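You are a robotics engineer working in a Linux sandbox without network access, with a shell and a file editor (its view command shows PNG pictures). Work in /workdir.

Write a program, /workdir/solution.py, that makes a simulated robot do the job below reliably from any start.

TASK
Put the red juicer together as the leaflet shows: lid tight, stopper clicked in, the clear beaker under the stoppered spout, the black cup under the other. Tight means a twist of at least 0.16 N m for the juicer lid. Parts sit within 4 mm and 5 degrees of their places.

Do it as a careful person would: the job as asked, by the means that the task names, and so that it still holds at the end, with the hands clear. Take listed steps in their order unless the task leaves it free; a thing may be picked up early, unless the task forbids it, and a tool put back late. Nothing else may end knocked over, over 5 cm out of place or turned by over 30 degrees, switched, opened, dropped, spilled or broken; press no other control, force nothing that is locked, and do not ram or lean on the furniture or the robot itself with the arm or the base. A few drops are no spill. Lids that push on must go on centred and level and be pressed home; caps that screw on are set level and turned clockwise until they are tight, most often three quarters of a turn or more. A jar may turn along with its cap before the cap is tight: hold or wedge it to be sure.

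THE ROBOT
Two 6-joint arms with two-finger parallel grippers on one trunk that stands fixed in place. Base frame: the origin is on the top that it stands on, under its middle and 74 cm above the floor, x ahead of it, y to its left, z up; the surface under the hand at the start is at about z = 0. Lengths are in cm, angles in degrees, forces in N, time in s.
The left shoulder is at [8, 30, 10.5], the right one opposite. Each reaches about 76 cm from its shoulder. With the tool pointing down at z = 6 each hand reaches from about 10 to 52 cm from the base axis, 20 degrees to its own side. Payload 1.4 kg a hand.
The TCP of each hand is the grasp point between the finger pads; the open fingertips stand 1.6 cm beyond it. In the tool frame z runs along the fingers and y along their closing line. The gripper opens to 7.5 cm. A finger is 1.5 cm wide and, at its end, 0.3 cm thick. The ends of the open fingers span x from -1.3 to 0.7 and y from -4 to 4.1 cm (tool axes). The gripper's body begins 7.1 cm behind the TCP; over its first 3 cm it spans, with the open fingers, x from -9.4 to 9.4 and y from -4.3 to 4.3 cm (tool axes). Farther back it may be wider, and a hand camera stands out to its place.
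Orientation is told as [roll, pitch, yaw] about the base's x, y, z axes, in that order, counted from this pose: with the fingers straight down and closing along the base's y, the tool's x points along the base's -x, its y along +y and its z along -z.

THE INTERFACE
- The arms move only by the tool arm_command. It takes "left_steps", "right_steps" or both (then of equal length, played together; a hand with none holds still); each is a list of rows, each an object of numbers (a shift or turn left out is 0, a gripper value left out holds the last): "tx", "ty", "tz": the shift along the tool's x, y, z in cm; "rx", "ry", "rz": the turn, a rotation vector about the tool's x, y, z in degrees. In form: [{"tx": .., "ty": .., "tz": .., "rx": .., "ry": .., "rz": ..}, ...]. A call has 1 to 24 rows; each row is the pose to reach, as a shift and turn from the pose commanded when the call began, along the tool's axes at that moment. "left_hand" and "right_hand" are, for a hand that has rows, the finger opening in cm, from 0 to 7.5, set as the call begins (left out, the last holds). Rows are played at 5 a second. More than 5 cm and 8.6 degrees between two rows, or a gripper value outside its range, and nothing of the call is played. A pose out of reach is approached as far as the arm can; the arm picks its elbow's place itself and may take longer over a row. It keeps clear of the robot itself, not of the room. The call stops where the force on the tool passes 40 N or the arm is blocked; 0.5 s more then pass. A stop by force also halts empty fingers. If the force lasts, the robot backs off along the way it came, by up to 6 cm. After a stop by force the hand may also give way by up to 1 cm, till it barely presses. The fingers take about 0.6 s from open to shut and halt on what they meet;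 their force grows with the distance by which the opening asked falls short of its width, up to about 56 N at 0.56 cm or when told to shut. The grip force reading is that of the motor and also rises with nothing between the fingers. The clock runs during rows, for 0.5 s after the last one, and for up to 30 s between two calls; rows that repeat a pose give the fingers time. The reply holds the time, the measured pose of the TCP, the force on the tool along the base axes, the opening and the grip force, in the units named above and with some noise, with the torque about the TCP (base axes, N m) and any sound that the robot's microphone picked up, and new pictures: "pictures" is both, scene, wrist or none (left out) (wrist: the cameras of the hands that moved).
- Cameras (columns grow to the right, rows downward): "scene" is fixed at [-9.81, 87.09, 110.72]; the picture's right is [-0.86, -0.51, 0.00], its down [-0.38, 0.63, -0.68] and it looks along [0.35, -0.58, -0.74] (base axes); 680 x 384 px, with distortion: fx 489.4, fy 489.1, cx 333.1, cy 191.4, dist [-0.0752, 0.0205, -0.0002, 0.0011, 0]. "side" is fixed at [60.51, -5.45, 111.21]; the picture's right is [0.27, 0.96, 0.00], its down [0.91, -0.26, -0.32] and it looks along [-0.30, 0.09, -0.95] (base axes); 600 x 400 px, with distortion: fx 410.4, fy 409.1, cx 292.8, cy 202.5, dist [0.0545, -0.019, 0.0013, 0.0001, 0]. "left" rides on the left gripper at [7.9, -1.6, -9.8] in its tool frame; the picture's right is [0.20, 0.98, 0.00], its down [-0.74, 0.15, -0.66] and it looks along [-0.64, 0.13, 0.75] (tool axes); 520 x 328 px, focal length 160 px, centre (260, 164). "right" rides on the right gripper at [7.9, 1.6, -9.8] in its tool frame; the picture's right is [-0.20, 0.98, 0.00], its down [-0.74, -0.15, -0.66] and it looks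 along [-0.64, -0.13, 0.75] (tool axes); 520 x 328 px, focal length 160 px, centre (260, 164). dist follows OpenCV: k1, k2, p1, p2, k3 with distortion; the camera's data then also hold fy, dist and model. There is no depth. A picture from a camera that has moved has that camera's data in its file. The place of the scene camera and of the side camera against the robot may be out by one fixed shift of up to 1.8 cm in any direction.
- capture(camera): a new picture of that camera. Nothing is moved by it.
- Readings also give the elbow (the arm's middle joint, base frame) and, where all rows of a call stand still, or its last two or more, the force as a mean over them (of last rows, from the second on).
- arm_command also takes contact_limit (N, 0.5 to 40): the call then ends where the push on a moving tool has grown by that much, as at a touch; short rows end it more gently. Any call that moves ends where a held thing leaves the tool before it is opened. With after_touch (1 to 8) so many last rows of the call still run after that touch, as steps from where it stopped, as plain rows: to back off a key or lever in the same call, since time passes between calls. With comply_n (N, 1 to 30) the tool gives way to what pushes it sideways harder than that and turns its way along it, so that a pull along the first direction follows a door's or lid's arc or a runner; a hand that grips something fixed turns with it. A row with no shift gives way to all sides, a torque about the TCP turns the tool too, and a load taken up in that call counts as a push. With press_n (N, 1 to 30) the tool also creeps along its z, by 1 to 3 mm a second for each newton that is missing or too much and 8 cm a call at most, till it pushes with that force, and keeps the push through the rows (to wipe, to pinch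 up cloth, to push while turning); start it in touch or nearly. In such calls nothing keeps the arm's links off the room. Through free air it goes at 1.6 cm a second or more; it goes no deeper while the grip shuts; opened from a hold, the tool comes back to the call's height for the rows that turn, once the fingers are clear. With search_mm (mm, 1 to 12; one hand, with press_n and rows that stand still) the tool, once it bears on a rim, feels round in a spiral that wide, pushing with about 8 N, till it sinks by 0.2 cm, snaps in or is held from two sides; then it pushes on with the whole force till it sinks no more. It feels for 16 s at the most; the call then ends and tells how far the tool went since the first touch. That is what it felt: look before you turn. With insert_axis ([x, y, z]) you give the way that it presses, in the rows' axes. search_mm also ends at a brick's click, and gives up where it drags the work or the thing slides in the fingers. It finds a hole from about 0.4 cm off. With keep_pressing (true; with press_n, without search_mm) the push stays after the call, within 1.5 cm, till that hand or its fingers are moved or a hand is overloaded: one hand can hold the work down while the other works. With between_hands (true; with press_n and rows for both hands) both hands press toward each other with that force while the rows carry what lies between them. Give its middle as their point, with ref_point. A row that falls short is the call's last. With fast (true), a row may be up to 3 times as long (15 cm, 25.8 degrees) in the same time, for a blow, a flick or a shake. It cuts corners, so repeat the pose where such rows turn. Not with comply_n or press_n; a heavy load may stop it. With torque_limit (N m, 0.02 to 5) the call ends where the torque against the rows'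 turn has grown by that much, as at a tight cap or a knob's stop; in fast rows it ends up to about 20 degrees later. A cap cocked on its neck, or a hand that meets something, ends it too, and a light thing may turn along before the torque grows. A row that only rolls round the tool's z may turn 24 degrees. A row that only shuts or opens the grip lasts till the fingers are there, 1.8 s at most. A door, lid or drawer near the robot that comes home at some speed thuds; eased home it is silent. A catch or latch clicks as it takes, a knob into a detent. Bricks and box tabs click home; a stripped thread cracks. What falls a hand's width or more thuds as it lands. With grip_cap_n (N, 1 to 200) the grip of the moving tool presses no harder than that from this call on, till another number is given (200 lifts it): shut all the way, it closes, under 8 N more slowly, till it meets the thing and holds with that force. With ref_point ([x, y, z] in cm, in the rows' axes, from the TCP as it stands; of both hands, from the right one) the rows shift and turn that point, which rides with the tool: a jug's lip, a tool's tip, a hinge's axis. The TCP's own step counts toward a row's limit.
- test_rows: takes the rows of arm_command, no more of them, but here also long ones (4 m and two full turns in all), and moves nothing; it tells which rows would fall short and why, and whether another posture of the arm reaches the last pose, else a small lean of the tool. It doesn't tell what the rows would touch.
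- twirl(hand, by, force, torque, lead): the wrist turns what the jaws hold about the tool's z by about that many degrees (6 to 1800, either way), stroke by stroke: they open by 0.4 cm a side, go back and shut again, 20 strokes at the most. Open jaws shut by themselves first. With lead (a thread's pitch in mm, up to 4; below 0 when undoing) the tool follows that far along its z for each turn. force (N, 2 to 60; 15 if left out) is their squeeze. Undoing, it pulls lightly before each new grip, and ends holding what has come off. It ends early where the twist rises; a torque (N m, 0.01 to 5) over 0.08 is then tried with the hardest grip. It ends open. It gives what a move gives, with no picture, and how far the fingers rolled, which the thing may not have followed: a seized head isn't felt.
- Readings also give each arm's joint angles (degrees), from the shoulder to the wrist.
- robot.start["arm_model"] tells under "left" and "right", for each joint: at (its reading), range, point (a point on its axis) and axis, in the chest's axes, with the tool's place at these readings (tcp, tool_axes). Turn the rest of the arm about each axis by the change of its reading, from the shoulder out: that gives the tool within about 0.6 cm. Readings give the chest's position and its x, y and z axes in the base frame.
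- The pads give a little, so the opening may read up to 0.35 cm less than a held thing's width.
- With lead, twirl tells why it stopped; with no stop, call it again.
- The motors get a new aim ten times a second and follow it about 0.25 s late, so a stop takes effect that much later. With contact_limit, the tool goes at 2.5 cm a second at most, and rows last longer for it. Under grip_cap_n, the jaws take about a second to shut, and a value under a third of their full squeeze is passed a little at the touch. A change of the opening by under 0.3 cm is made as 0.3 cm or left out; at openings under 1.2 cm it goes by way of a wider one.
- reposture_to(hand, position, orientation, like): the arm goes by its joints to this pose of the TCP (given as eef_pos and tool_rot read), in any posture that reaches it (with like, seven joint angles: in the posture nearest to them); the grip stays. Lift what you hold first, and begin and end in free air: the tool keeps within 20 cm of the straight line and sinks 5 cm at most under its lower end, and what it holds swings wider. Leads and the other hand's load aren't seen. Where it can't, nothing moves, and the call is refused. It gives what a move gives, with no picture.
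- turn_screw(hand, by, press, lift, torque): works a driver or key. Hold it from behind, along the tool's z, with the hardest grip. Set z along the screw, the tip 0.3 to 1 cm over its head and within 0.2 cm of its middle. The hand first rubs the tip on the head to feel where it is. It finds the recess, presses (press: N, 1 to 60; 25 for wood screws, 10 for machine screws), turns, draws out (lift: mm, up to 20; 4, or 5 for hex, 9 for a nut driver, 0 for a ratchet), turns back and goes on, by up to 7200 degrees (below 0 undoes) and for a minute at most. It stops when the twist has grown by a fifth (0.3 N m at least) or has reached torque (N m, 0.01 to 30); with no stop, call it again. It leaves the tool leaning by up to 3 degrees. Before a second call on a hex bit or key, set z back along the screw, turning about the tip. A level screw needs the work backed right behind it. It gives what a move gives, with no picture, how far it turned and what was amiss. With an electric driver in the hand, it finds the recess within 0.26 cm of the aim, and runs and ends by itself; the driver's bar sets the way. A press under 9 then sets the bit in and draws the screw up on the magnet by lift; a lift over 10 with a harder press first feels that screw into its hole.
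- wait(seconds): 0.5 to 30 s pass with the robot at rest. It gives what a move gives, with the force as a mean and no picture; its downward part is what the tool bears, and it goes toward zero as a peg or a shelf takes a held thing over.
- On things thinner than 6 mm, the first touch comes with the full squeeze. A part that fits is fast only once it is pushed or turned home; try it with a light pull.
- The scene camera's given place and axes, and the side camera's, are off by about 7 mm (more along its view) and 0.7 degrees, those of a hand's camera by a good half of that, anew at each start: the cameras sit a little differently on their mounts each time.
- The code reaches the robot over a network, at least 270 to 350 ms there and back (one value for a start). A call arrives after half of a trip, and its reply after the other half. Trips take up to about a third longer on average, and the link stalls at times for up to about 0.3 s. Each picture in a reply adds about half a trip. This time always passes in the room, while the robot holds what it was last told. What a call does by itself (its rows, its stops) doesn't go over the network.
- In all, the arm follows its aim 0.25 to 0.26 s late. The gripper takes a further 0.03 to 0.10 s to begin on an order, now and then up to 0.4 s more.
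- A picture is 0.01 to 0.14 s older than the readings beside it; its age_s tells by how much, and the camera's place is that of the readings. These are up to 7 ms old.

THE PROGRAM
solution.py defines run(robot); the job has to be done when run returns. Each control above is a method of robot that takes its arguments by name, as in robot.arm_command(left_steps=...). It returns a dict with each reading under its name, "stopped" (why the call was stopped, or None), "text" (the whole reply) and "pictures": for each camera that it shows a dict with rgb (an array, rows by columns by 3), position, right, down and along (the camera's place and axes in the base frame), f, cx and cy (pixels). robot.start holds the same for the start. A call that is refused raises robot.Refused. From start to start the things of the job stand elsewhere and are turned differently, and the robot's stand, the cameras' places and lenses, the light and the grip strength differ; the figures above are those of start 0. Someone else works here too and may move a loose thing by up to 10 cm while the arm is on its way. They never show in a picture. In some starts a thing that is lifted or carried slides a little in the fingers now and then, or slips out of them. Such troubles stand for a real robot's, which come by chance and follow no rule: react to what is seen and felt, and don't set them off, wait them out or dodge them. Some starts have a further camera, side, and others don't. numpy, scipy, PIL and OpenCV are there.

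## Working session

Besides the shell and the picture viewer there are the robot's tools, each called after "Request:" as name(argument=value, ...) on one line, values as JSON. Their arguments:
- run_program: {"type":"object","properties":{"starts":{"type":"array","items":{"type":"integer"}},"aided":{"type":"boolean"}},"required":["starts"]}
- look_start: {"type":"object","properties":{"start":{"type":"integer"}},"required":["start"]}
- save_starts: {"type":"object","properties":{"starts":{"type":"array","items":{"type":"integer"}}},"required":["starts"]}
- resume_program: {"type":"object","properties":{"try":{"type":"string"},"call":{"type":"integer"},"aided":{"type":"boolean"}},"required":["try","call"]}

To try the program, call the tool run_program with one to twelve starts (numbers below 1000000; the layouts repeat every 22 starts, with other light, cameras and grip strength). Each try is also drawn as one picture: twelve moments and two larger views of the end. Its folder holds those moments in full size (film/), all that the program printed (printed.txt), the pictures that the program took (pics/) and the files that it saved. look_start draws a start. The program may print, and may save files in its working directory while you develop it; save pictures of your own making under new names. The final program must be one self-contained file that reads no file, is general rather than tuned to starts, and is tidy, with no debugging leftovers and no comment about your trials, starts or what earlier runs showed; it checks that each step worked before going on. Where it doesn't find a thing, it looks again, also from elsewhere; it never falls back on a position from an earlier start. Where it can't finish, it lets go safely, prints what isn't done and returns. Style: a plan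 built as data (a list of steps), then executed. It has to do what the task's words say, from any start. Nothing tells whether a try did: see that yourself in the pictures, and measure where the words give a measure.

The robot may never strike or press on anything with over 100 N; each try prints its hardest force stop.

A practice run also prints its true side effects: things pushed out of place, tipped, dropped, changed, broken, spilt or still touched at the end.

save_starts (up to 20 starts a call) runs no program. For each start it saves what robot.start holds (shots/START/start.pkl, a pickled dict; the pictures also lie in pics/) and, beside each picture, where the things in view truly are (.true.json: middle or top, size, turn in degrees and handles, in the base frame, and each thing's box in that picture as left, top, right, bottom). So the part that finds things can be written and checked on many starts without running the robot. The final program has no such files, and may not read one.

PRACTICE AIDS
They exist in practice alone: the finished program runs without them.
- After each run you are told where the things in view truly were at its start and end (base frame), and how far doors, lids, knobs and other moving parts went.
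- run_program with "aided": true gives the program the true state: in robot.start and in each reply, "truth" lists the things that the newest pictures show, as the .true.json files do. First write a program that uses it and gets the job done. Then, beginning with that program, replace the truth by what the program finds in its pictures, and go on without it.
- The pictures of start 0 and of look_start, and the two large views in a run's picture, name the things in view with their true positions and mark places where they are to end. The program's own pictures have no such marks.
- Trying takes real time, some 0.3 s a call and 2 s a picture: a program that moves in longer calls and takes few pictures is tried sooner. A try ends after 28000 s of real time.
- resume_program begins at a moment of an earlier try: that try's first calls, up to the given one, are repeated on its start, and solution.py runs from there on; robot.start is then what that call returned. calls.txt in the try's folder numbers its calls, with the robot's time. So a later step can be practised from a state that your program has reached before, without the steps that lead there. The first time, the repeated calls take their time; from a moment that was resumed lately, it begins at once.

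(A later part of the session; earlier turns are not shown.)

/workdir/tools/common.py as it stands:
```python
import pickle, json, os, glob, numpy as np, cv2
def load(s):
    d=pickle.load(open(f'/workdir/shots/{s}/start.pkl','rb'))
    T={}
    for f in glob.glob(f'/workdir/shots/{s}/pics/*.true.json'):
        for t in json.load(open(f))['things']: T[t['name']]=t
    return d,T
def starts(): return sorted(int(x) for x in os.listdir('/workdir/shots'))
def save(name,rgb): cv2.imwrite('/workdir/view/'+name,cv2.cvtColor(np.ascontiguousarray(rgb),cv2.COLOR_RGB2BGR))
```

View /workdir/view/sc0.png

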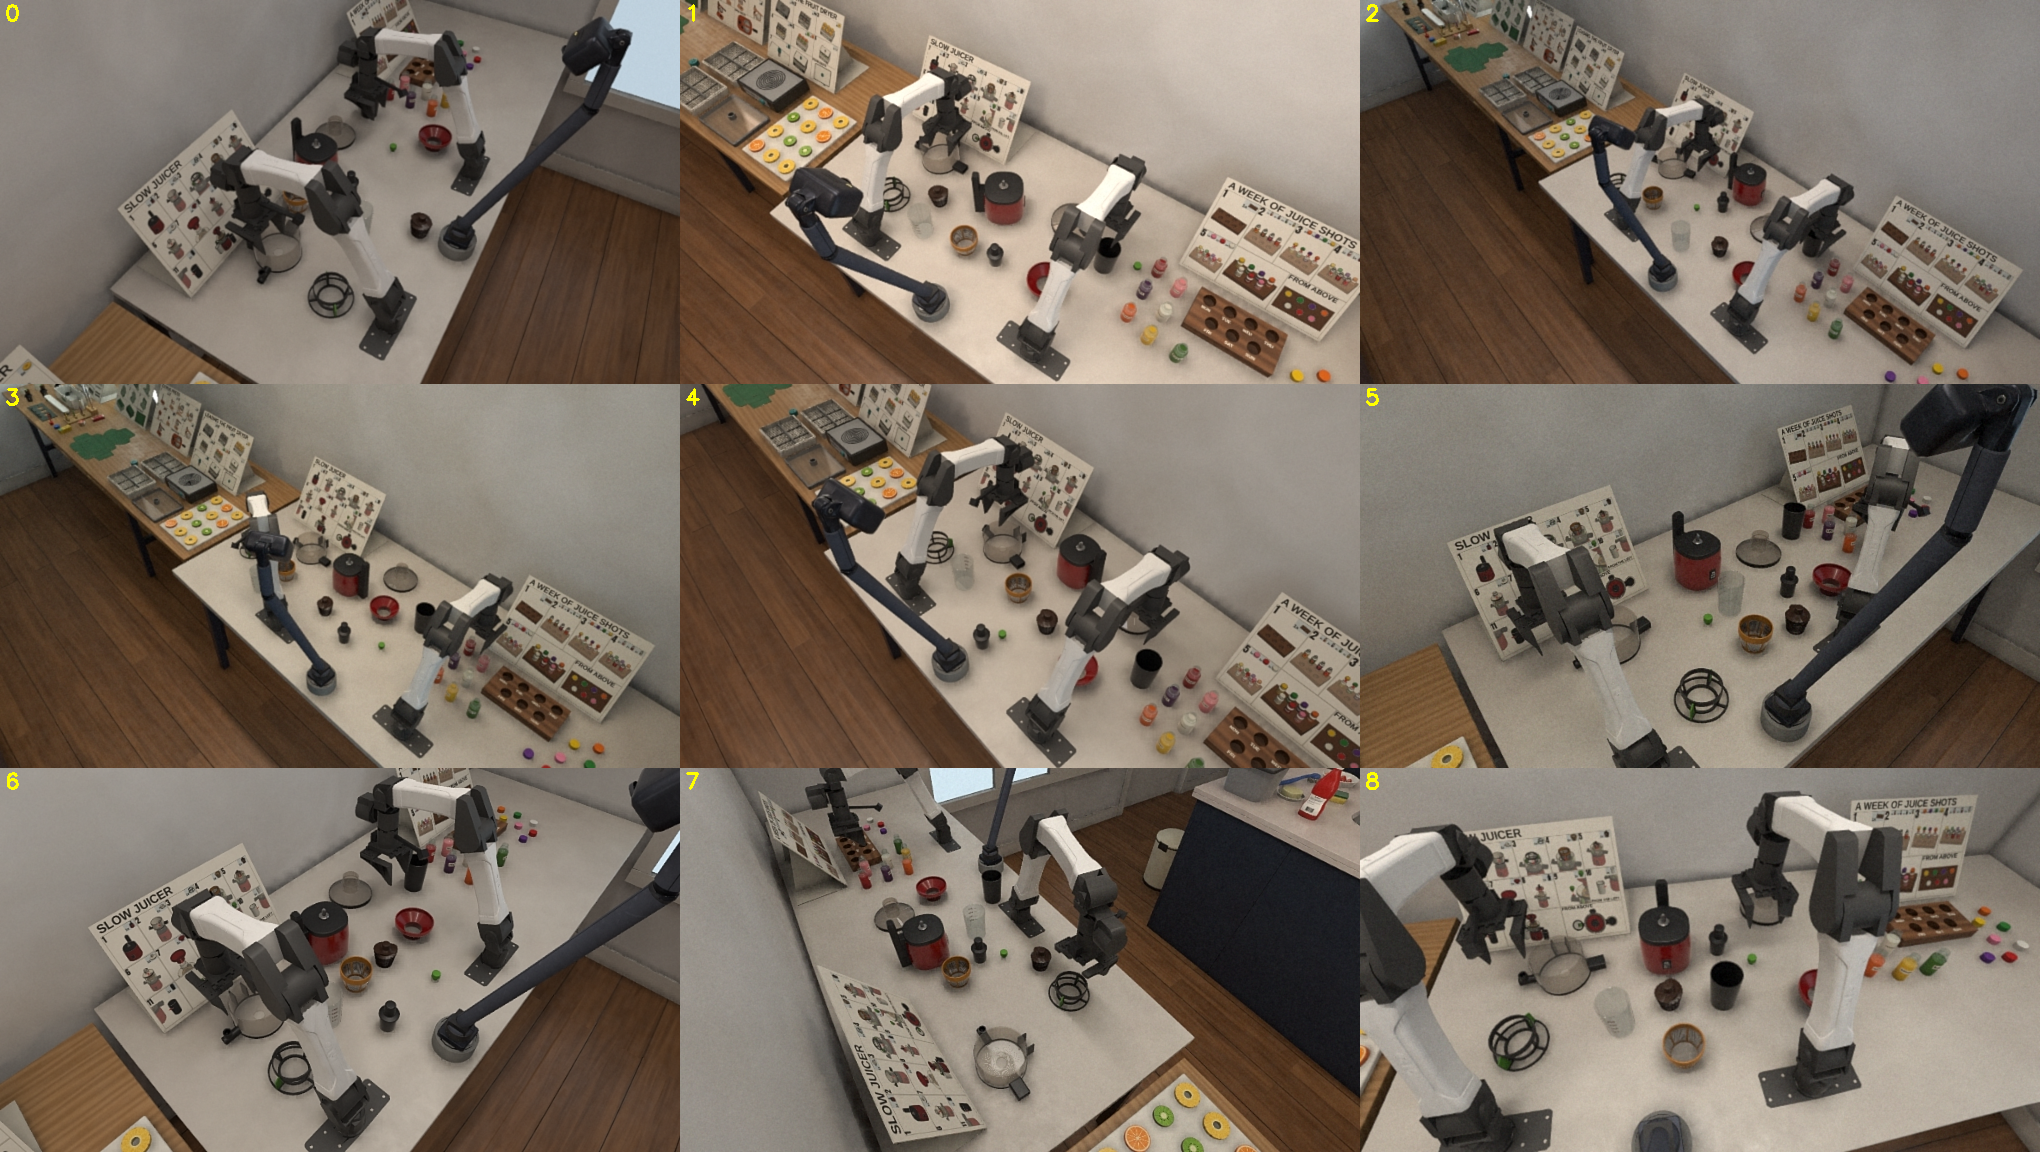

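View /workdir/view/sd0.png

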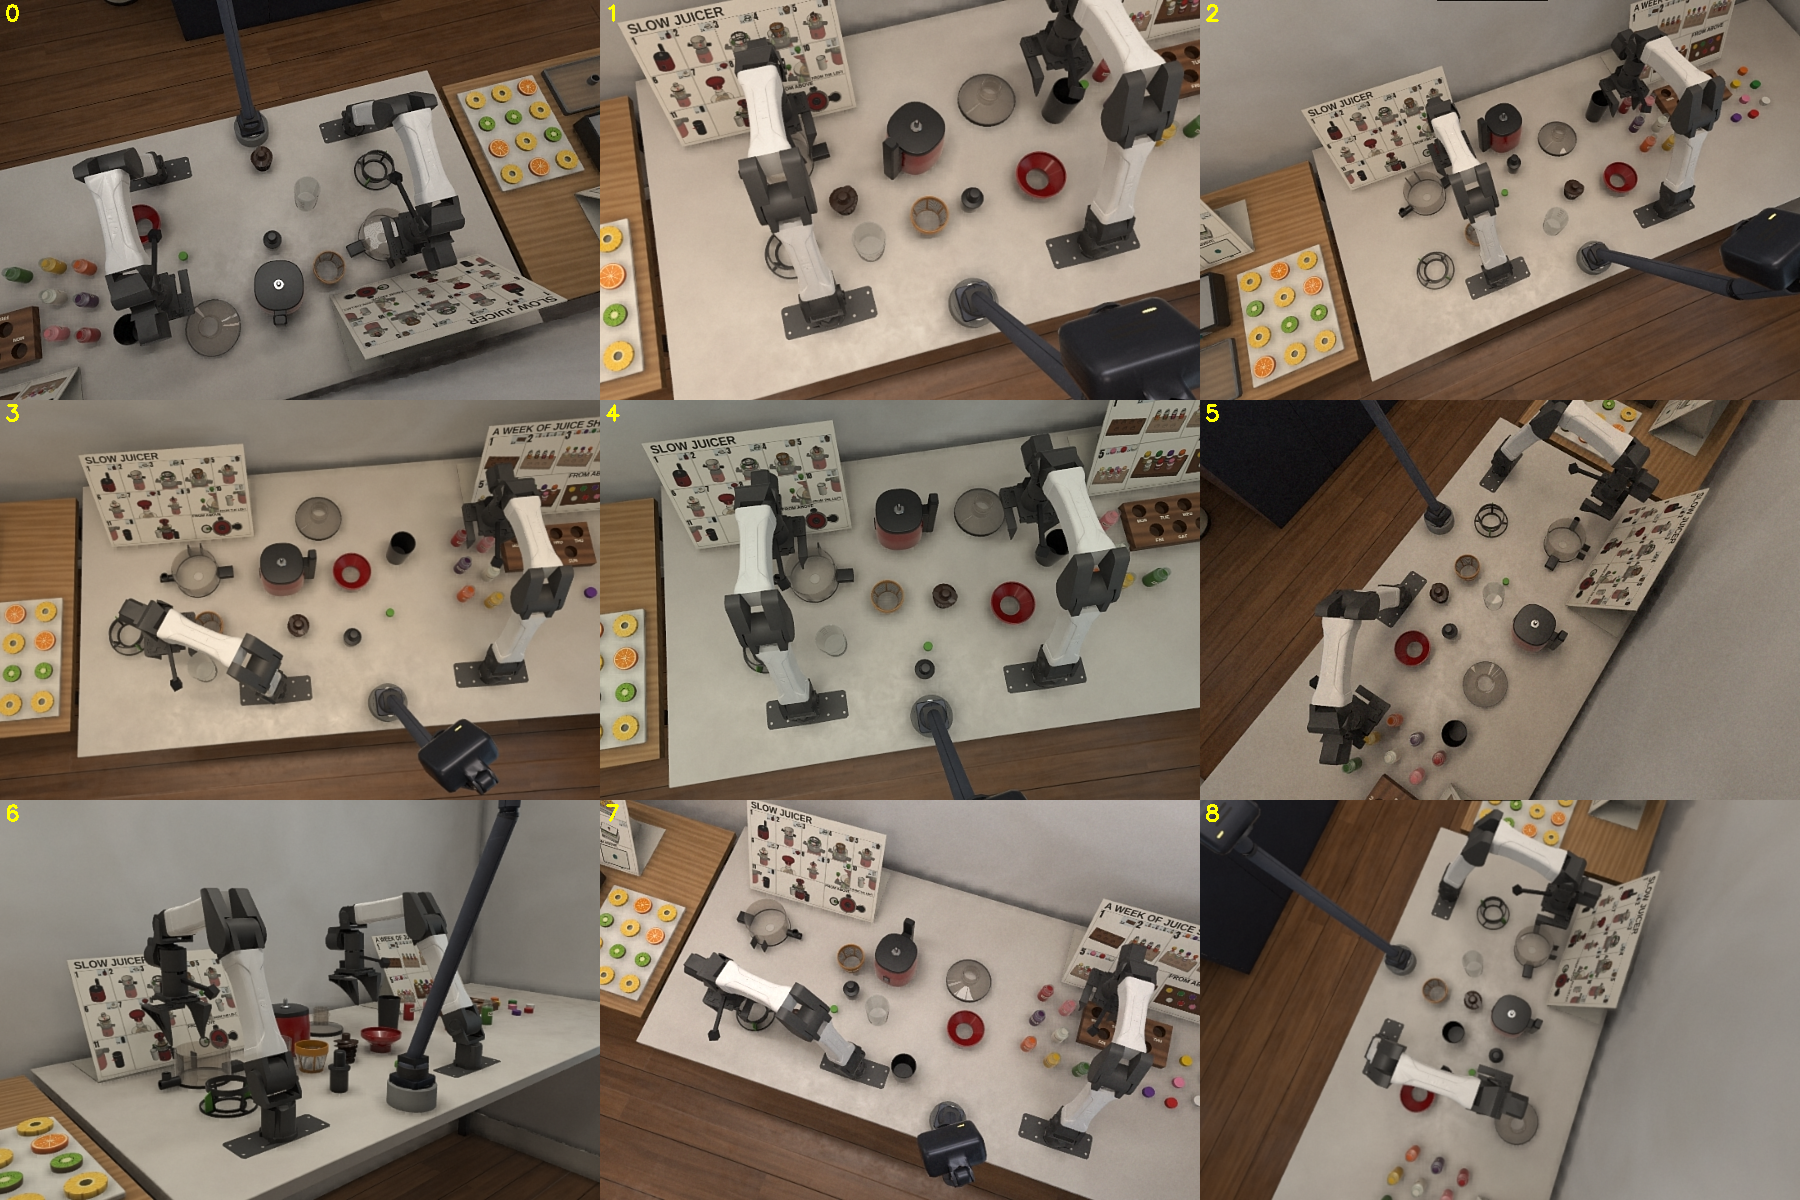

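```bash
cd /workdir; cat > tools/kin.py <<'EOF'
import numpy as np
from scipy.spatial.transform import Rotation as Rot
R_DOWN=np.diag([-1.,1.,-1.])
def pose(p,R):
    T=np.eye(4);T[:3,:3]=R;T[:3,3]=p;return T
def rotv(v): return Rot.from_rotvec(v).as_matrix()
def rpy(r): return Rot.from_euler('xyz',r,degrees=True).as_matrix()@R_DOWN
class Kin:
    def __init__(s,m,chest):
        k=[0,1,3,4,5,6]
        s.q0=np.array(m['at'])[k]; s.lim=np.array(m['range'])[k]
        s.pt=np.array(m['point'])[k]+chest; s.ax=np.array(m['axis'])[k]; s.ax/=np.linalg.norm(s.ax,axis=1)[:,None]
        u,_,v=np.linalg.svd(np.array(m['tool_axes']).T)
        s.T0=pose(np.array(m['tcp'])+chest,u@v)
    def fk(s,q,jac=False):
        T=np.eye(4);P=[];A=[]
        for i in range(6):
            P.append(T[:3,:3]@s.pt[i]+T[:3,3]);A.append(T[:3,:3]@s.ax[i])
            R=rotv(s.ax[i]*np.radians(q[i]-s.q0[i]))
            T=T@pose(s.pt[i]-R@s.pt[i],R)
        T=T@s.T0
        if not jac: return T
        P=np.array(P);A=np.array(A)
        return T,np.vstack([np.cross(A,T[:3,3]-P).T,A.T]),P
    def ik(s,T,q=None,n=60):
        q=s.q0.copy() if q is None else np.array(q,float)
        W=np.array([1,1,1,20,20,20.])
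        for i in range(n):
            F,J,_=s.fk(q,True)
            e=np.r_[T[:3,3]-F[:3,3],Rot.from_matrix(T[:3,:3]@F[:3,:3].T).as_rotvec()]*W
            if np.linalg.norm(e)<1e-3: break
            J=J*W[:,None]
            d=np.degrees(np.linalg.solve(J.T@J+0.3*np.eye(6),J.T@e))
            q=np.clip(q+d*min(1,25/np.abs(d).max()),s.lim[:,0],s.lim[:,1])
        return q,np.linalg.norm(e)
EOF
cd tools; cat > t1.py <<'EOF'
from common import *; from kin import *
np.set_printoptions(precision=2,suppress=True)
d,T=load(0)
for h in('left','right'):
    K=Kin(d['arm_model'][h],np.array(d['chest position']))
    print(K.fk([0,0,90,0,90,0],True)[0]); print(K.fk([0,0,90,0,90,0],True)[2]); print(K.ax)
for s in (3,5,7,13,18):
    d2,_=load(s)
    for h in('left','right'):
        K=Kin(d['arm_model'][h],np.array(d['chest position']))
        q=np.array(d2[h+'_joint angles'])[[0,1,3,4,5,6]]
        F=K.fk(q); print(s,h,q,F[:3,3]-d2[h+'_eef_pos'],np.degrees(Rot.from_matrix(F[:3,:3]@rpy(d2[h+'_tool_rot']).T).as_rotvec()),d2[h+'_tool_rot'])
K=Kin(d['arm_model']['left'],np.array(d['chest position']))
for tilt in (0,15,30,45,60,75,90):
    print('tilt',tilt)
    for z in (2,6,12,18,24,30,36,42):
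        ok=[r for r in range(4,80,2) if K.ik(pose([6+r,30,z],rpy([0,-tilt,0])))[1]<0.01]
        print('  z',z,(ok[0],ok[-1]) if ok else None,end='')
    print()
EOF
python3 t1.py
```

```text
[[-0.   -0.    1.   56.53]
 [-0.    1.    0.   29.98]
 [-1.   -0.   -0.   38.51]
 [ 0.    0.    0.    1.  ]]
[[ 6.   29.98  6.41]
 [ 8.   29.97 10.5 ]
 [ 8.   29.98 36.9 ]
 [32.5  29.98 42.91]
 [39.9  29.98 46.85]
 [43.43 29.99 42.9 ]]
[[ 0.    0.   -1.  ]
 [ 0.01  1.    0.  ]
 [ 0.01  1.    0.  ]
 [ 0.01  1.    0.  ]
 [ 1.   -0.01 -0.01]
 [ 0.01  0.    1.  ]]
[[ -0.     0.     1.    56.53]
 [ -0.     1.    -0.   -30.02]
 [ -1.    -0.    -0.    38.51]
 [  0.     0.     0.     1.  ]]
[[  6.   -30.02   6.41]
 [  8.   -30.01  10.5 ]
 [  8.   -30.02  36.9 ]
 [ 32.49 -30.02  42.91]
 [ 39.89 -30.02  46.86]
 [ 43.43 -30.02  42.91]]
[[ 0.    0.    1.  ]
 [-0.01  1.    0.  ]
 [-0.01  1.    0.  ]
 [-0.01  1.    0.  ]
 [-1.   -0.01  0.03]
 [-0.03  0.01 -1.  ]]
3 left [-59.    1.4 101.1  76.5  90.  -58.9] [ 0.   -0.02 -0.01] [-0.04 -0.01 -0.  ] [0.9, -0.5, 0.1]
3 right [ 0.4 26.5 71.8 83.6 89.8  0.5] [-0.03 -0.01 -0.  ] [-0.02  0.    0.  ] [0.2, 1.9, -0.1]
5 left [ 0.4 25.6 76.9 78.1 89.7  0.4] [ 0.01 -0.01  0.02] [0.01 0.   0.  ] [-0.3, 0.6, 0.0]
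5 right [-62.2  21.3  80.8  76.9  90.8 -62. ] [0.01 0.   0.02] [-0.06  0.04 -0.01] [-1.2, 0.2, -0.2]
7 left [-78.4  16.7  83.8  79.   90.1 -78.2] [-0.03 -0.03  0.01] [ 0.01 -0.    0.  ] [0.5, 0.0, 0.2]
7 right [ 0.4 26.  71.1 83.9 89.6  0.4] [-0.01 -0.04 -0.03] [-0.01  0.    0.  ] [0.4, 1.0, 0.0]
13 left [-78.4  16.7  84.   78.8  90.7 -78.2] [ 0.   -0.04 -0.02] [-0.07  0.08 -0.09] [0.7, 0.5, 0.3]
13 right [ 0.4 26.5 73.7 81.3 89.8  0.5] [ 0.01 -0.01  0.01] [-0.02 -0.1   0.1 ] [0.2, 1.6, -0.2]
18 left [ 0.4 25.5 78.2 77.1 89.6  0.4] [-0.01 -0.03 -0.  ] [0.01 0.   0.  ] [-0.4, 0.8, 0.0]
18 right [-51.3   3.1 100.4  76.2  90.7 -51.9] [ 0.03 -0.04 -0.03] [ 0.03 -0.03 -0.  ] [-0.7, 0.4, 0.6]
tilt 0
  z 2 (4, 46)  z 6 (4, 44)  z 12 (6, 38)  z 18 (22, 22)  z 24 None  z 30 None  z 36 None  z 42 None
tilt 15
  z 2 (4, 52)  z 6 (4, 50)  z 12 (6, 48)  z 18 (10, 42)  z 24 None  z 30 None  z 36 None  z 42 None
tilt 30
  z 2 (6, 58)  z 6 (4, 58)  z 12 (4, 54)  z 18 (8, 50)  z 24 (12, 46)  z 30 (24, 34)  z 36 None  z 42 None
tilt 45
  z 2 (14, 66)  z 6 (10, 64)  z 12 (4, 62)  z 18 (6, 58)  z 24 (8, 54)  z 30 (12, 48)  z 36 (20, 38)  z 42 None
tilt 60
  z 2 (26, 70)  z 6 (18, 70)  z 12 (14, 68)  z 18 (6, 66)  z 24 (4, 62)  z 30 (6, 58)  z 36 (10, 50)  z 42 (18, 40)
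tilt 75
  z 2 (34, 74)  z 6 (32, 74)  z 12 (22, 74)  z 18 (18, 72)  z 24 (8, 68)  z 30 (4, 66)  z 36 (4, 60)  z 42 (6, 54)
tilt 90
  z 2 (50, 76)  z 6 (44, 76)  z 12 (34, 76)  z 18 (24, 76)  z 24 (20, 74)  z 30 (12, 70)  z 36 (4, 68)  z 42 (4, 62)
```

```bash
cd /workdir; cat > tools/xlib.py <<'EOF'
import pickle, numpy as np
from kin import *
np.set_printoptions(precision=2,suppress=True,linewidth=160)
class Arm:
    def __init__(s,bot,h):
        s.bot=bot;s.h=h;st=bot.robot.start
        s.K=Kin(MODEL[h],np.array([0,-0.02,10.5])); s.cmd=s.meas()
    def meas(s):
        r=s.bot.last; return pose(r[s.h+'_eef_pos'],rpy(r[s.h+'_tool_rot']))
    def q(s): return np.array(s.bot.last[s.h+'_joint angles'])[[0,1,3,4,5,6]]
    def rows(s,Ts):
        out=[]
        for T in Ts:
            D=np.linalg.inv(s.cmd)@T; r=np.degrees(Rot.from_matrix(D[:3,:3]).as_rotvec())
            out.append(dict(tx=float(D[0,3]),ty=float(D[1,3]),tz=float(D[2,3]),rx=float(r[0]),ry=float(r[1]),rz=float(r[2])))
        return out
    def play(s,Ts,hand=None,**kw):
        for i in range(0,len(Ts),24):
            part=Ts[i:i+24]; a={s.h+'_steps':s.rows(part)}
            if hand is not None: a[s.h+'_hand']=float(hand)
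            r=s.bot.call('arm_command',**a,**kw); s.cmd=part[-1]
            if r['stopped']:
                print('STOP',r['stopped']); s.cmd=s.meas(); break
        return r
    def line(s,T,step=3.5,ang=7,hold=0,**kw):
        A=s.cmd; rv=Rot.from_matrix(T[:3,:3]@A[:3,:3].T).as_rotvec(); d=T[:3,3]-A[:3,3]
        n=max(1,int(np.ceil(max(np.linalg.norm(d)/step,np.degrees(np.linalg.norm(rv))/ang))))
        return s.play([pose(A[:3,3]+d*t,rotv(rv*t)@A[:3,:3]) for t in np.arange(1,n+1)/n]+[T]*hold,**kw)
    def joint(s,T,**kw):
        q0,_=s.K.ik(s.cmd,s.q()); q1,e=s.K.ik(T,q0)
        if e>0.05: print('IK fail',e,q1); return None
        n=1
        while True:
            Ts=[s.K.fk(q0+(q1-q0)*t) for t in np.arange(0,n+1)/n]
            if all(np.linalg.norm(a[:3,3]-b[:3,3])<4.4 and Rot.from_matrix(a[:3,:3].T@b[:3,:3]).magnitude()<np.radians(8) for a,b in zip(Ts,Ts[1:])): break
            n+=1
        return s.play(Ts[1:],**kw)
MODEL=pickle.load(open('/workdir/shots/0/start.pkl','rb'))['arm_model']
class Bot:
    def __init__(s,robot):
        s.robot=robot;s.last=robot.start;s.log=[];s.left=Arm(s,'left');s.right=Arm(s,'right')
    def call(s,name,**kw):
        r=getattr(s.robot,name)(**kw)
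        if 'left_eef_pos' in r: s.last=r
        s.log.append((name,kw,r,s.left.cmd.copy(),s.right.cmd.copy()))
        return r
    def shot(s,cam): return s.call('capture',camera=cam)
    def dump(s,name='log.pkl'): pickle.dump(s.log,open(name,'wb'))
def tool(p,az,tilt,roll=0):
    return pose(p,rotv([0,0,np.radians(az)])@rpy([0,-tilt,0])@rotv([0,0,np.radians(roll)]))
EOF
cat > solution.py <<'EOF'
import sys,os
sys.path.insert(0,'/workdir/tools')
print(os.getcwd(),os.path.exists('/workdir/tools'))
from xlib import *
def run(robot):
    b=Bot(robot);L=b.left
    print([a for a in dir(robot) if a[0]!='_'])
    print(robot.test_rows(left_steps=[{'tz':-5},{'tz':-30}]))
    r=L.line(tool([38,30,18],0,20)); print(r['text'])
    for i,(p,az,t) in enumerate([([42,30,33],0,50),([54,40,33],10,45),([54,30,33],0,45),([54,20,33],-10,45),([52,40,25],10,35),([52,30,25],0,35),([52,20,25],-10,35),([49,38,17],10,25),([49,30,17],0,25),([49,21,17],-10,25)]):
        r=L.line(tool(p,az,t),hold=2); print(p,az,t,r['left_eef_pos'],r['left_tool_rot'],r['left_force'])
        r=b.shot('left')
    print(r['text'],r.keys())
    b.dump()
EOF
```

```text
(no output)
```

Request:
run_program(starts=[0], aided=true)

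```text
start 0: the program ran to its end; ended at 28 s after 22 calls; force stops 0; side effects: none; picture: runs/004_start0/film.png
truly, at the start (base frame, cm): juicer base middle [49.1, -4.4, 9.0], turned -102.0 degrees; juicer drum middle [42.3, 27.1, 3.8], turned -81.0 degrees; wiper frame middle [21.8, 31.4, 2.5], turned -93.0 degrees; juicer strainer middle [45.9, 9.5, 3.2], turned 85.0 degrees; auger middle [10.8, 0.5, 3.7], turned -179.0 degrees; hopper middle [21.3, -35.5, 2.6], turned 32.0 degrees; pusher middle [34.9, -2.7, 4.5], turned 76.0 degrees; juice beaker middle [25.5, 9.4, 5.3], turned 44.0 degrees; pulp cup middle [47.8, -39.8, 5.3], turned -130.0 degrees; juicer lid middle [52.0, -22.8, 3.8], turned 178.0 degrees; spout stopper middle [32.1, -26.6, 1.3], turned 60.0 degrees; leaflet middle [61.9, 29.0, 13.3], turned -90.0 degrees; beet shot bottle middle [37.0, -51.5, 4.1], turned -121.0 degrees; berry shot bottle middle [45.5, -52.0, 4.1], turned -80.0 degrees; carrot shot bottle middle [28.5, -51.0, 4.1], turned -84.0 degrees; melon shot bottle middle [43.0, -59.2, 4.1], turned -113.0 degrees
truly, at the end (base frame, cm): juicer base middle [49.1, -4.4, 9.0], turned -102.0 degrees; juicer drum middle [42.3, 27.1, 3.8], turned -81.0 degrees; wiper frame middle [21.8, 31.4, 2.5], turned -93.0 degrees; juicer strainer middle [45.9, 9.5, 3.2], turned 85.0 degrees; auger middle [10.8, 0.5, 3.7], turned -179.0 degrees; hopper middle [21.3, -35.5, 2.6], turned 32.0 degrees; pusher middle [34.9, -2.7, 4.5], turned 76.0 degrees; juice beaker middle [25.5, 9.4, 5.3], turned 44.0 degrees; pulp cup middle [47.8, -39.8, 5.3], turned -130.0 degrees; juicer lid middle [52.0, -22.8, 3.8], turned 178.0 degrees; spout stopper middle [32.1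, -26.6, 1.3], turned 60.0 degrees; leaflet middle [61.9, 29.0, 13.3], turned -90.0 degrees; beet shot bottle middle [37.0, -51.5, 4.1], turned -121.0 degrees; berry shot bottle middle [45.5, -52.0, 4.1], turned -80.0 degrees; carrot shot bottle middle [28.5, -51.0, 4.1], turned -84.0 degrees; melon shot bottle middle [43.0, -59.2, 4.1], turned -113.0 degrees
uicer lid', 'centre': [52.0, -22.8, 3.8], 'size': [13.7, 13.7, 7.5], 'yaw': 178.0, 'tilt': 0, 'foot_top_z': [0.0, 7.5]}, {'name': 'spout stopper', 'centre': [32.1, -26.6, 1.3], 'size': [2.3, 2.3, 2.5], 'yaw': 60.0, 'tilt': 0, 'foot_top_z': [0.0, 2.5]}, {'name': 'leaflet', 'centre': [61.9, 29.0, 13.3], 'size': [42.0, 19.3, 26.5], 'yaw': -90.0, 'tilt': 0, 'foot_top_z': [0.0, 26.5]}, {'name': 'beet shot bottle', 'centre': [37.0, -51.5, 4.1], 'size': [3.5, 3.5, 8.2], 'yaw': -121.0, 'tilt': 0, 'foot_top_z': [0.0, 8.2]}, {'name': 'berry shot bottle', 'centre': [45.5, -52.0, 4.1], 'size': [3.5, 3.5, 8.2], 'yaw': -80.0, 'tilt': 0, 'foot_top_z': [0.0, 8.2]}, {'name': 'carrot shot bottle', 'centre': [28.5, -51.0, 4.1], 'size': [3.5, 3.5, 8.2], 'yaw': -84.0, 'tilt': 0, 'foot_top_z': [0.0, 8.2]}, {'name': 'melon shot bottle', 'centre': [43.0, -59.2, 4.1], 'size': [3.5, 3.5, 8.2], 'yaw': -113.0, 'tilt': 0, 'foot_top_z': [0.0, 8.2]}], 'pictures': {}}
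time_s: 1.7
left_eef_pos: [37.85, 29.75, 17.87]
left_tool_rot: [-0.2, -19.4, -0.1]
left_force: [-2.0, -0.5, -0.5]
left_moment: [-0.02, 0.0, -0.03]
left_grip_width: 7.5
left_grip_force: 0.0
left_joint angles: [0.3, 2.9, 0.0, 89.1, 68.6, 89.9, 0.2]
left_elbow: [9.3, 30.01, 36.89]
right_eef_pos: [39.85, -29.63, 11.9]
right_tool_rot: [0.3, 1.8, 0.0]
right_force: [-0.5, 0.5, 0.0]
right_moment: [0.02, -0.04, 0.0]
right_grip_width: 7.5
right_grip_force: 0.1
right_joint angles: [0.4, 26.6, 0.0, 73.3, 81.9, 89.7, 0.4]
right_elbow: [19.8, -29.9, 34.09]
left joints allow a turn about the tool's z of: [120.0, -120.0]
chest position: [0.0, -0.02, 10.5]
chest axes: [[1.0, 0.0, 0.0], [0.0, 1.0, 0.0], [0.0, 0.0, 1.0]]
[42, 30, 33] 0 50 [42.02, 29.96, 32.7] [-0.1, -49.5, 0.0] [0.2, 0.3, 0.5]
[54, 40, 33] 10 45 [51.46, 37.86, 33.75] [0.3, -48.3, 7.7] [-2.6, -1.2, -2.2]
[54, 30, 33] 0 45 [50.76, 28.07, 31.88] [0.2, -44.0, -2.1] [3.1, -0.8, 4.4]
[54, 20, 33] -10 45 [52.69, 17.36, 34.53] [-0.5, -52.9, -11.6] [-1.4, 1.2, -1.0]
[52, 40, 25] 10 35 [49.82, 38.43, 24.18] [0.0, -34.6, 8.1] [5.3, 0.7, 3.2]
[52, 30, 25] 0 35 [49.41, 28.13, 24.6] [0.0, -35.8, -2.1] [1.2, -0.1, 0.4]
[52, 20, 25] -10 35 [49.1, 18.07, 25.02] [0.3, -36.5, -12.3] [-0.2, 0.4, -1.4]
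[49, 38, 17] 10 25 [46.63, 36.27, 17.02] [0.2, -26.2, 8.1] [0.5, -0.7, 0.2]
[49, 30, 17] 0 25 [46.56, 28.49, 16.62] [0.2, -25.8, -2.0] [1.2, -0.9, 0.1]
[49, 21, 17] -10 25 [46.38, 19.26, 17.11] [0.1, -26.7, -12.3] [-1.3, 0.7, -1.1]
taken dict_keys(['stopped', 'text', 'taken', 'truth', 'pictures'])
```

```bash
cd /workdir; ls -R runs/004_start0; head -c 900 runs/004_start0/printed.txt; cat runs/004_start0/calls.txt | cut -c1-200; cd tools; cat > mont.py <<'EOF'
import sys,cv2,numpy as np
# mont.py out cols scale [r] files...
out,cols,sc=sys.argv[1],int(sys.argv[2]),float(sys.argv[3]);fs=sys.argv[4:];rot=fs[0]=='r'
if rot: fs=fs[1:]
ims=[]
for f in fs:
    im=cv2.imread(f)
    if rot: im=im[::-1,::-1]
    im=cv2.resize(im,None,fx=sc,fy=sc,interpolation=cv2.INTER_CUBIC if sc>1 else cv2.INTER_AREA)
    cv2.putText(im,f.split('/')[-1][:-4],(5,18),0,0.55,(0,255,255),1); ims.append(im)
H=max(i.shape[0] for i in ims);W=max(i.shape[1] for i in ims)
ims=[cv2.copyMakeBorder(i,0,H-i.shape[0],0,W-i.shape[1],0) for i in ims]
while len(ims)%cols: ims.append(np.zeros_like(ims[0]))
cv2.imwrite('/workdir/view/'+out,np.vstack([np.hstack(ims[i:i+cols]) for i in range(0,len(ims),cols)]))
EOF
python3 mont.py a.png 3 1 r ../runs/004_start0/pics/*left.png
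```

```text
runs/004_start0:
calls.txt
film
film.png
log.pkl
pics
printed.txt
solution.py

runs/004_start0/film:
00_0s.png
01_6s.png
02_6s.png
03_12s.png
04_12s.png
05_17s.png
06_17s.png
07_22s.png
08_22s.png
09_27s.png
10_27s.png
11_28s.png

runs/004_start0/pics:
000_left.json
000_left.png
000_right.json
000_right.png
000_scene.json
000_scene.png
000_side.json
000_side.png
004_left.json
004_left.png
007_left.json
007_left.png
009_left.json
009_left.png
011_left.json
011_left.png
014_left.json
014_left.png
017_left.json
017_left.png
019_left.json
019_left.png
022_left.json
022_left.png
024_left.json
024_left.png
026_left.json
026_left.png
/workdir/runs/004_start0 True
['Refused', 'start']
{'stopped': None, 'text': 'left hand would fall short: row 2 (row 2: joint 4 at its end (1 is at the shoulder); short by 25.2 cm and 0.0 degrees; no clear posture reaches the last pose from here)', 'left hand would fall short': 'row 2 (row 2: joint 4 at its end (1 is at the shoulder); short by 25.2 cm and 0.0 degrees; no clear posture reaches the last pose from here)', 'truth': [{'name': 'juicer base', 'centre': [49.1, -4.4, 9.0], 'size': [12.4, 15.8, 18.0], 'yaw': -102.0, 'tilt': 0, 'foot_top_z': [0.0, 18.0]}, {'name': 'juicer drum', 'centre': [42.3, 27.1, 3.8], 'size': [21.1, 15.0, 7.5], 'yaw': -81.0, 'tilt': 0, 'foot_top_z': [0.0, 7.5]}, {'name': 'wiper frame', 'centre': [21.8, 31.4, 2.5], 'size': [11.9, 11.9, 5.0], 'yaw': -93.0, 'tilt': 0, 'foot_top_z': [0.0, 5.0]}, {'name': 'juicer strainer', 'centre': [45.9, 9.5, 3.2], 'size': [8.21 0.2 s test_rows
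2 1.7 s arm_command
3 3.9 s arm_command
4 4.3 s capture
5 6.3 s arm_command
6 6.7 s capture
7 8.7 s arm_command
8 9.0 s capture
9 11.2 s arm_command
10 11.6 s capture
11 14.4 s arm_command
12 14.8 s capture
13 16.8 s arm_command
14 17.1 s capture
15 19.2 s arm_command
16 19.5 s capture
17 22.1 s arm_command
18 22.5 s capture
19 24.5 s arm_command
20 24.9 s capture
21 26.9 s arm_command
22 27.2 s capture
```

View /workdir/view/a.png

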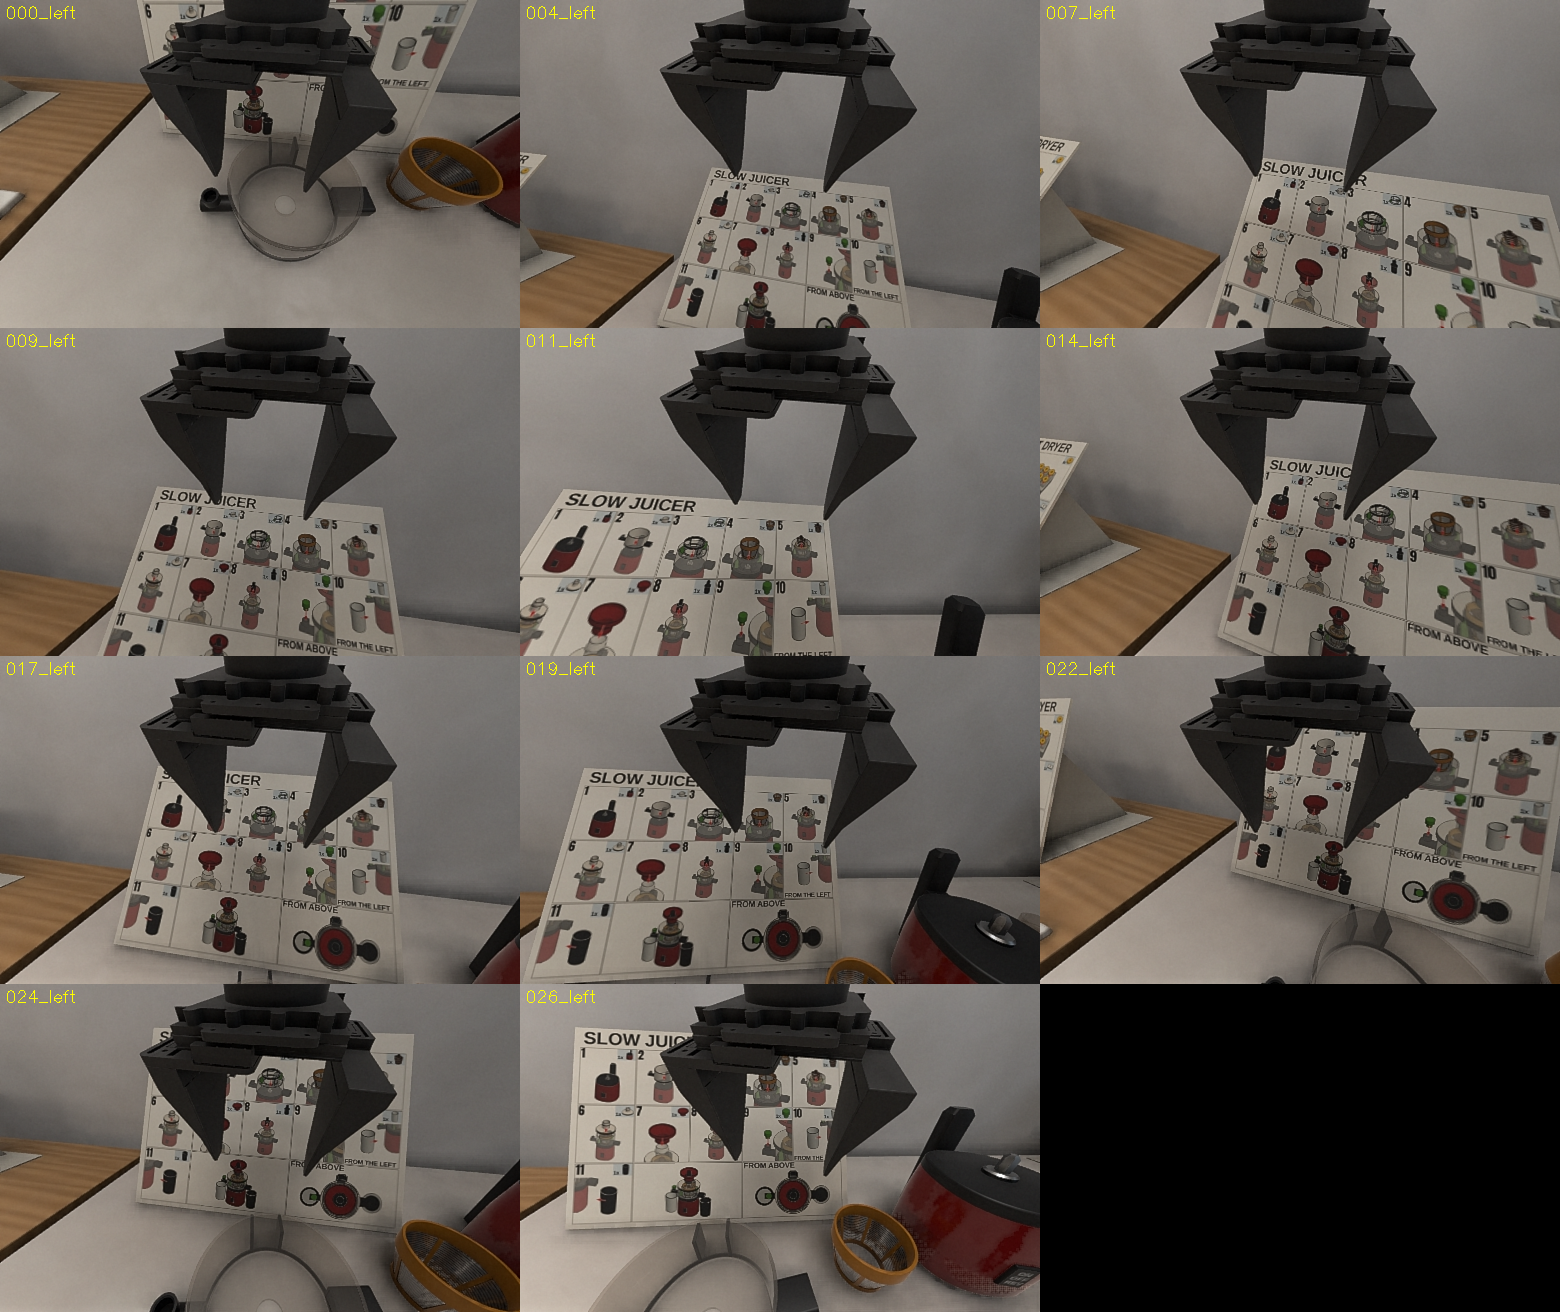

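```bash
cd /workdir/tools; cat > crop.py <<'EOF'
import sys,cv2,numpy as np
# crop.py out file x0 y0 x1 y1 scale [r]
im=cv2.imread(sys.argv[2]); x0,y0,x1,y1=map(int,sys.argv[3:7]); sc=float(sys.argv[7])
if len(sys.argv)>8: im=im[::-1,::-1]
im=cv2.resize(im[y0:y1,x0:x1],None,fx=sc,fy=sc,interpolation=cv2.INTER_LANCZOS4)
im=(255*(im/255.)**0.7).astype(np.uint8)
cv2.imwrite('/workdir/view/'+sys.argv[1],im)
EOF
python3 crop.py a.png ../runs/004_start0/pics/019_left.png 0 105 330 328 4.5 r;  python3 crop.py b.png ../runs/004_start0/pics/014_left.png 170 130 520 328 4.5 r
```

```text
(no output)
```

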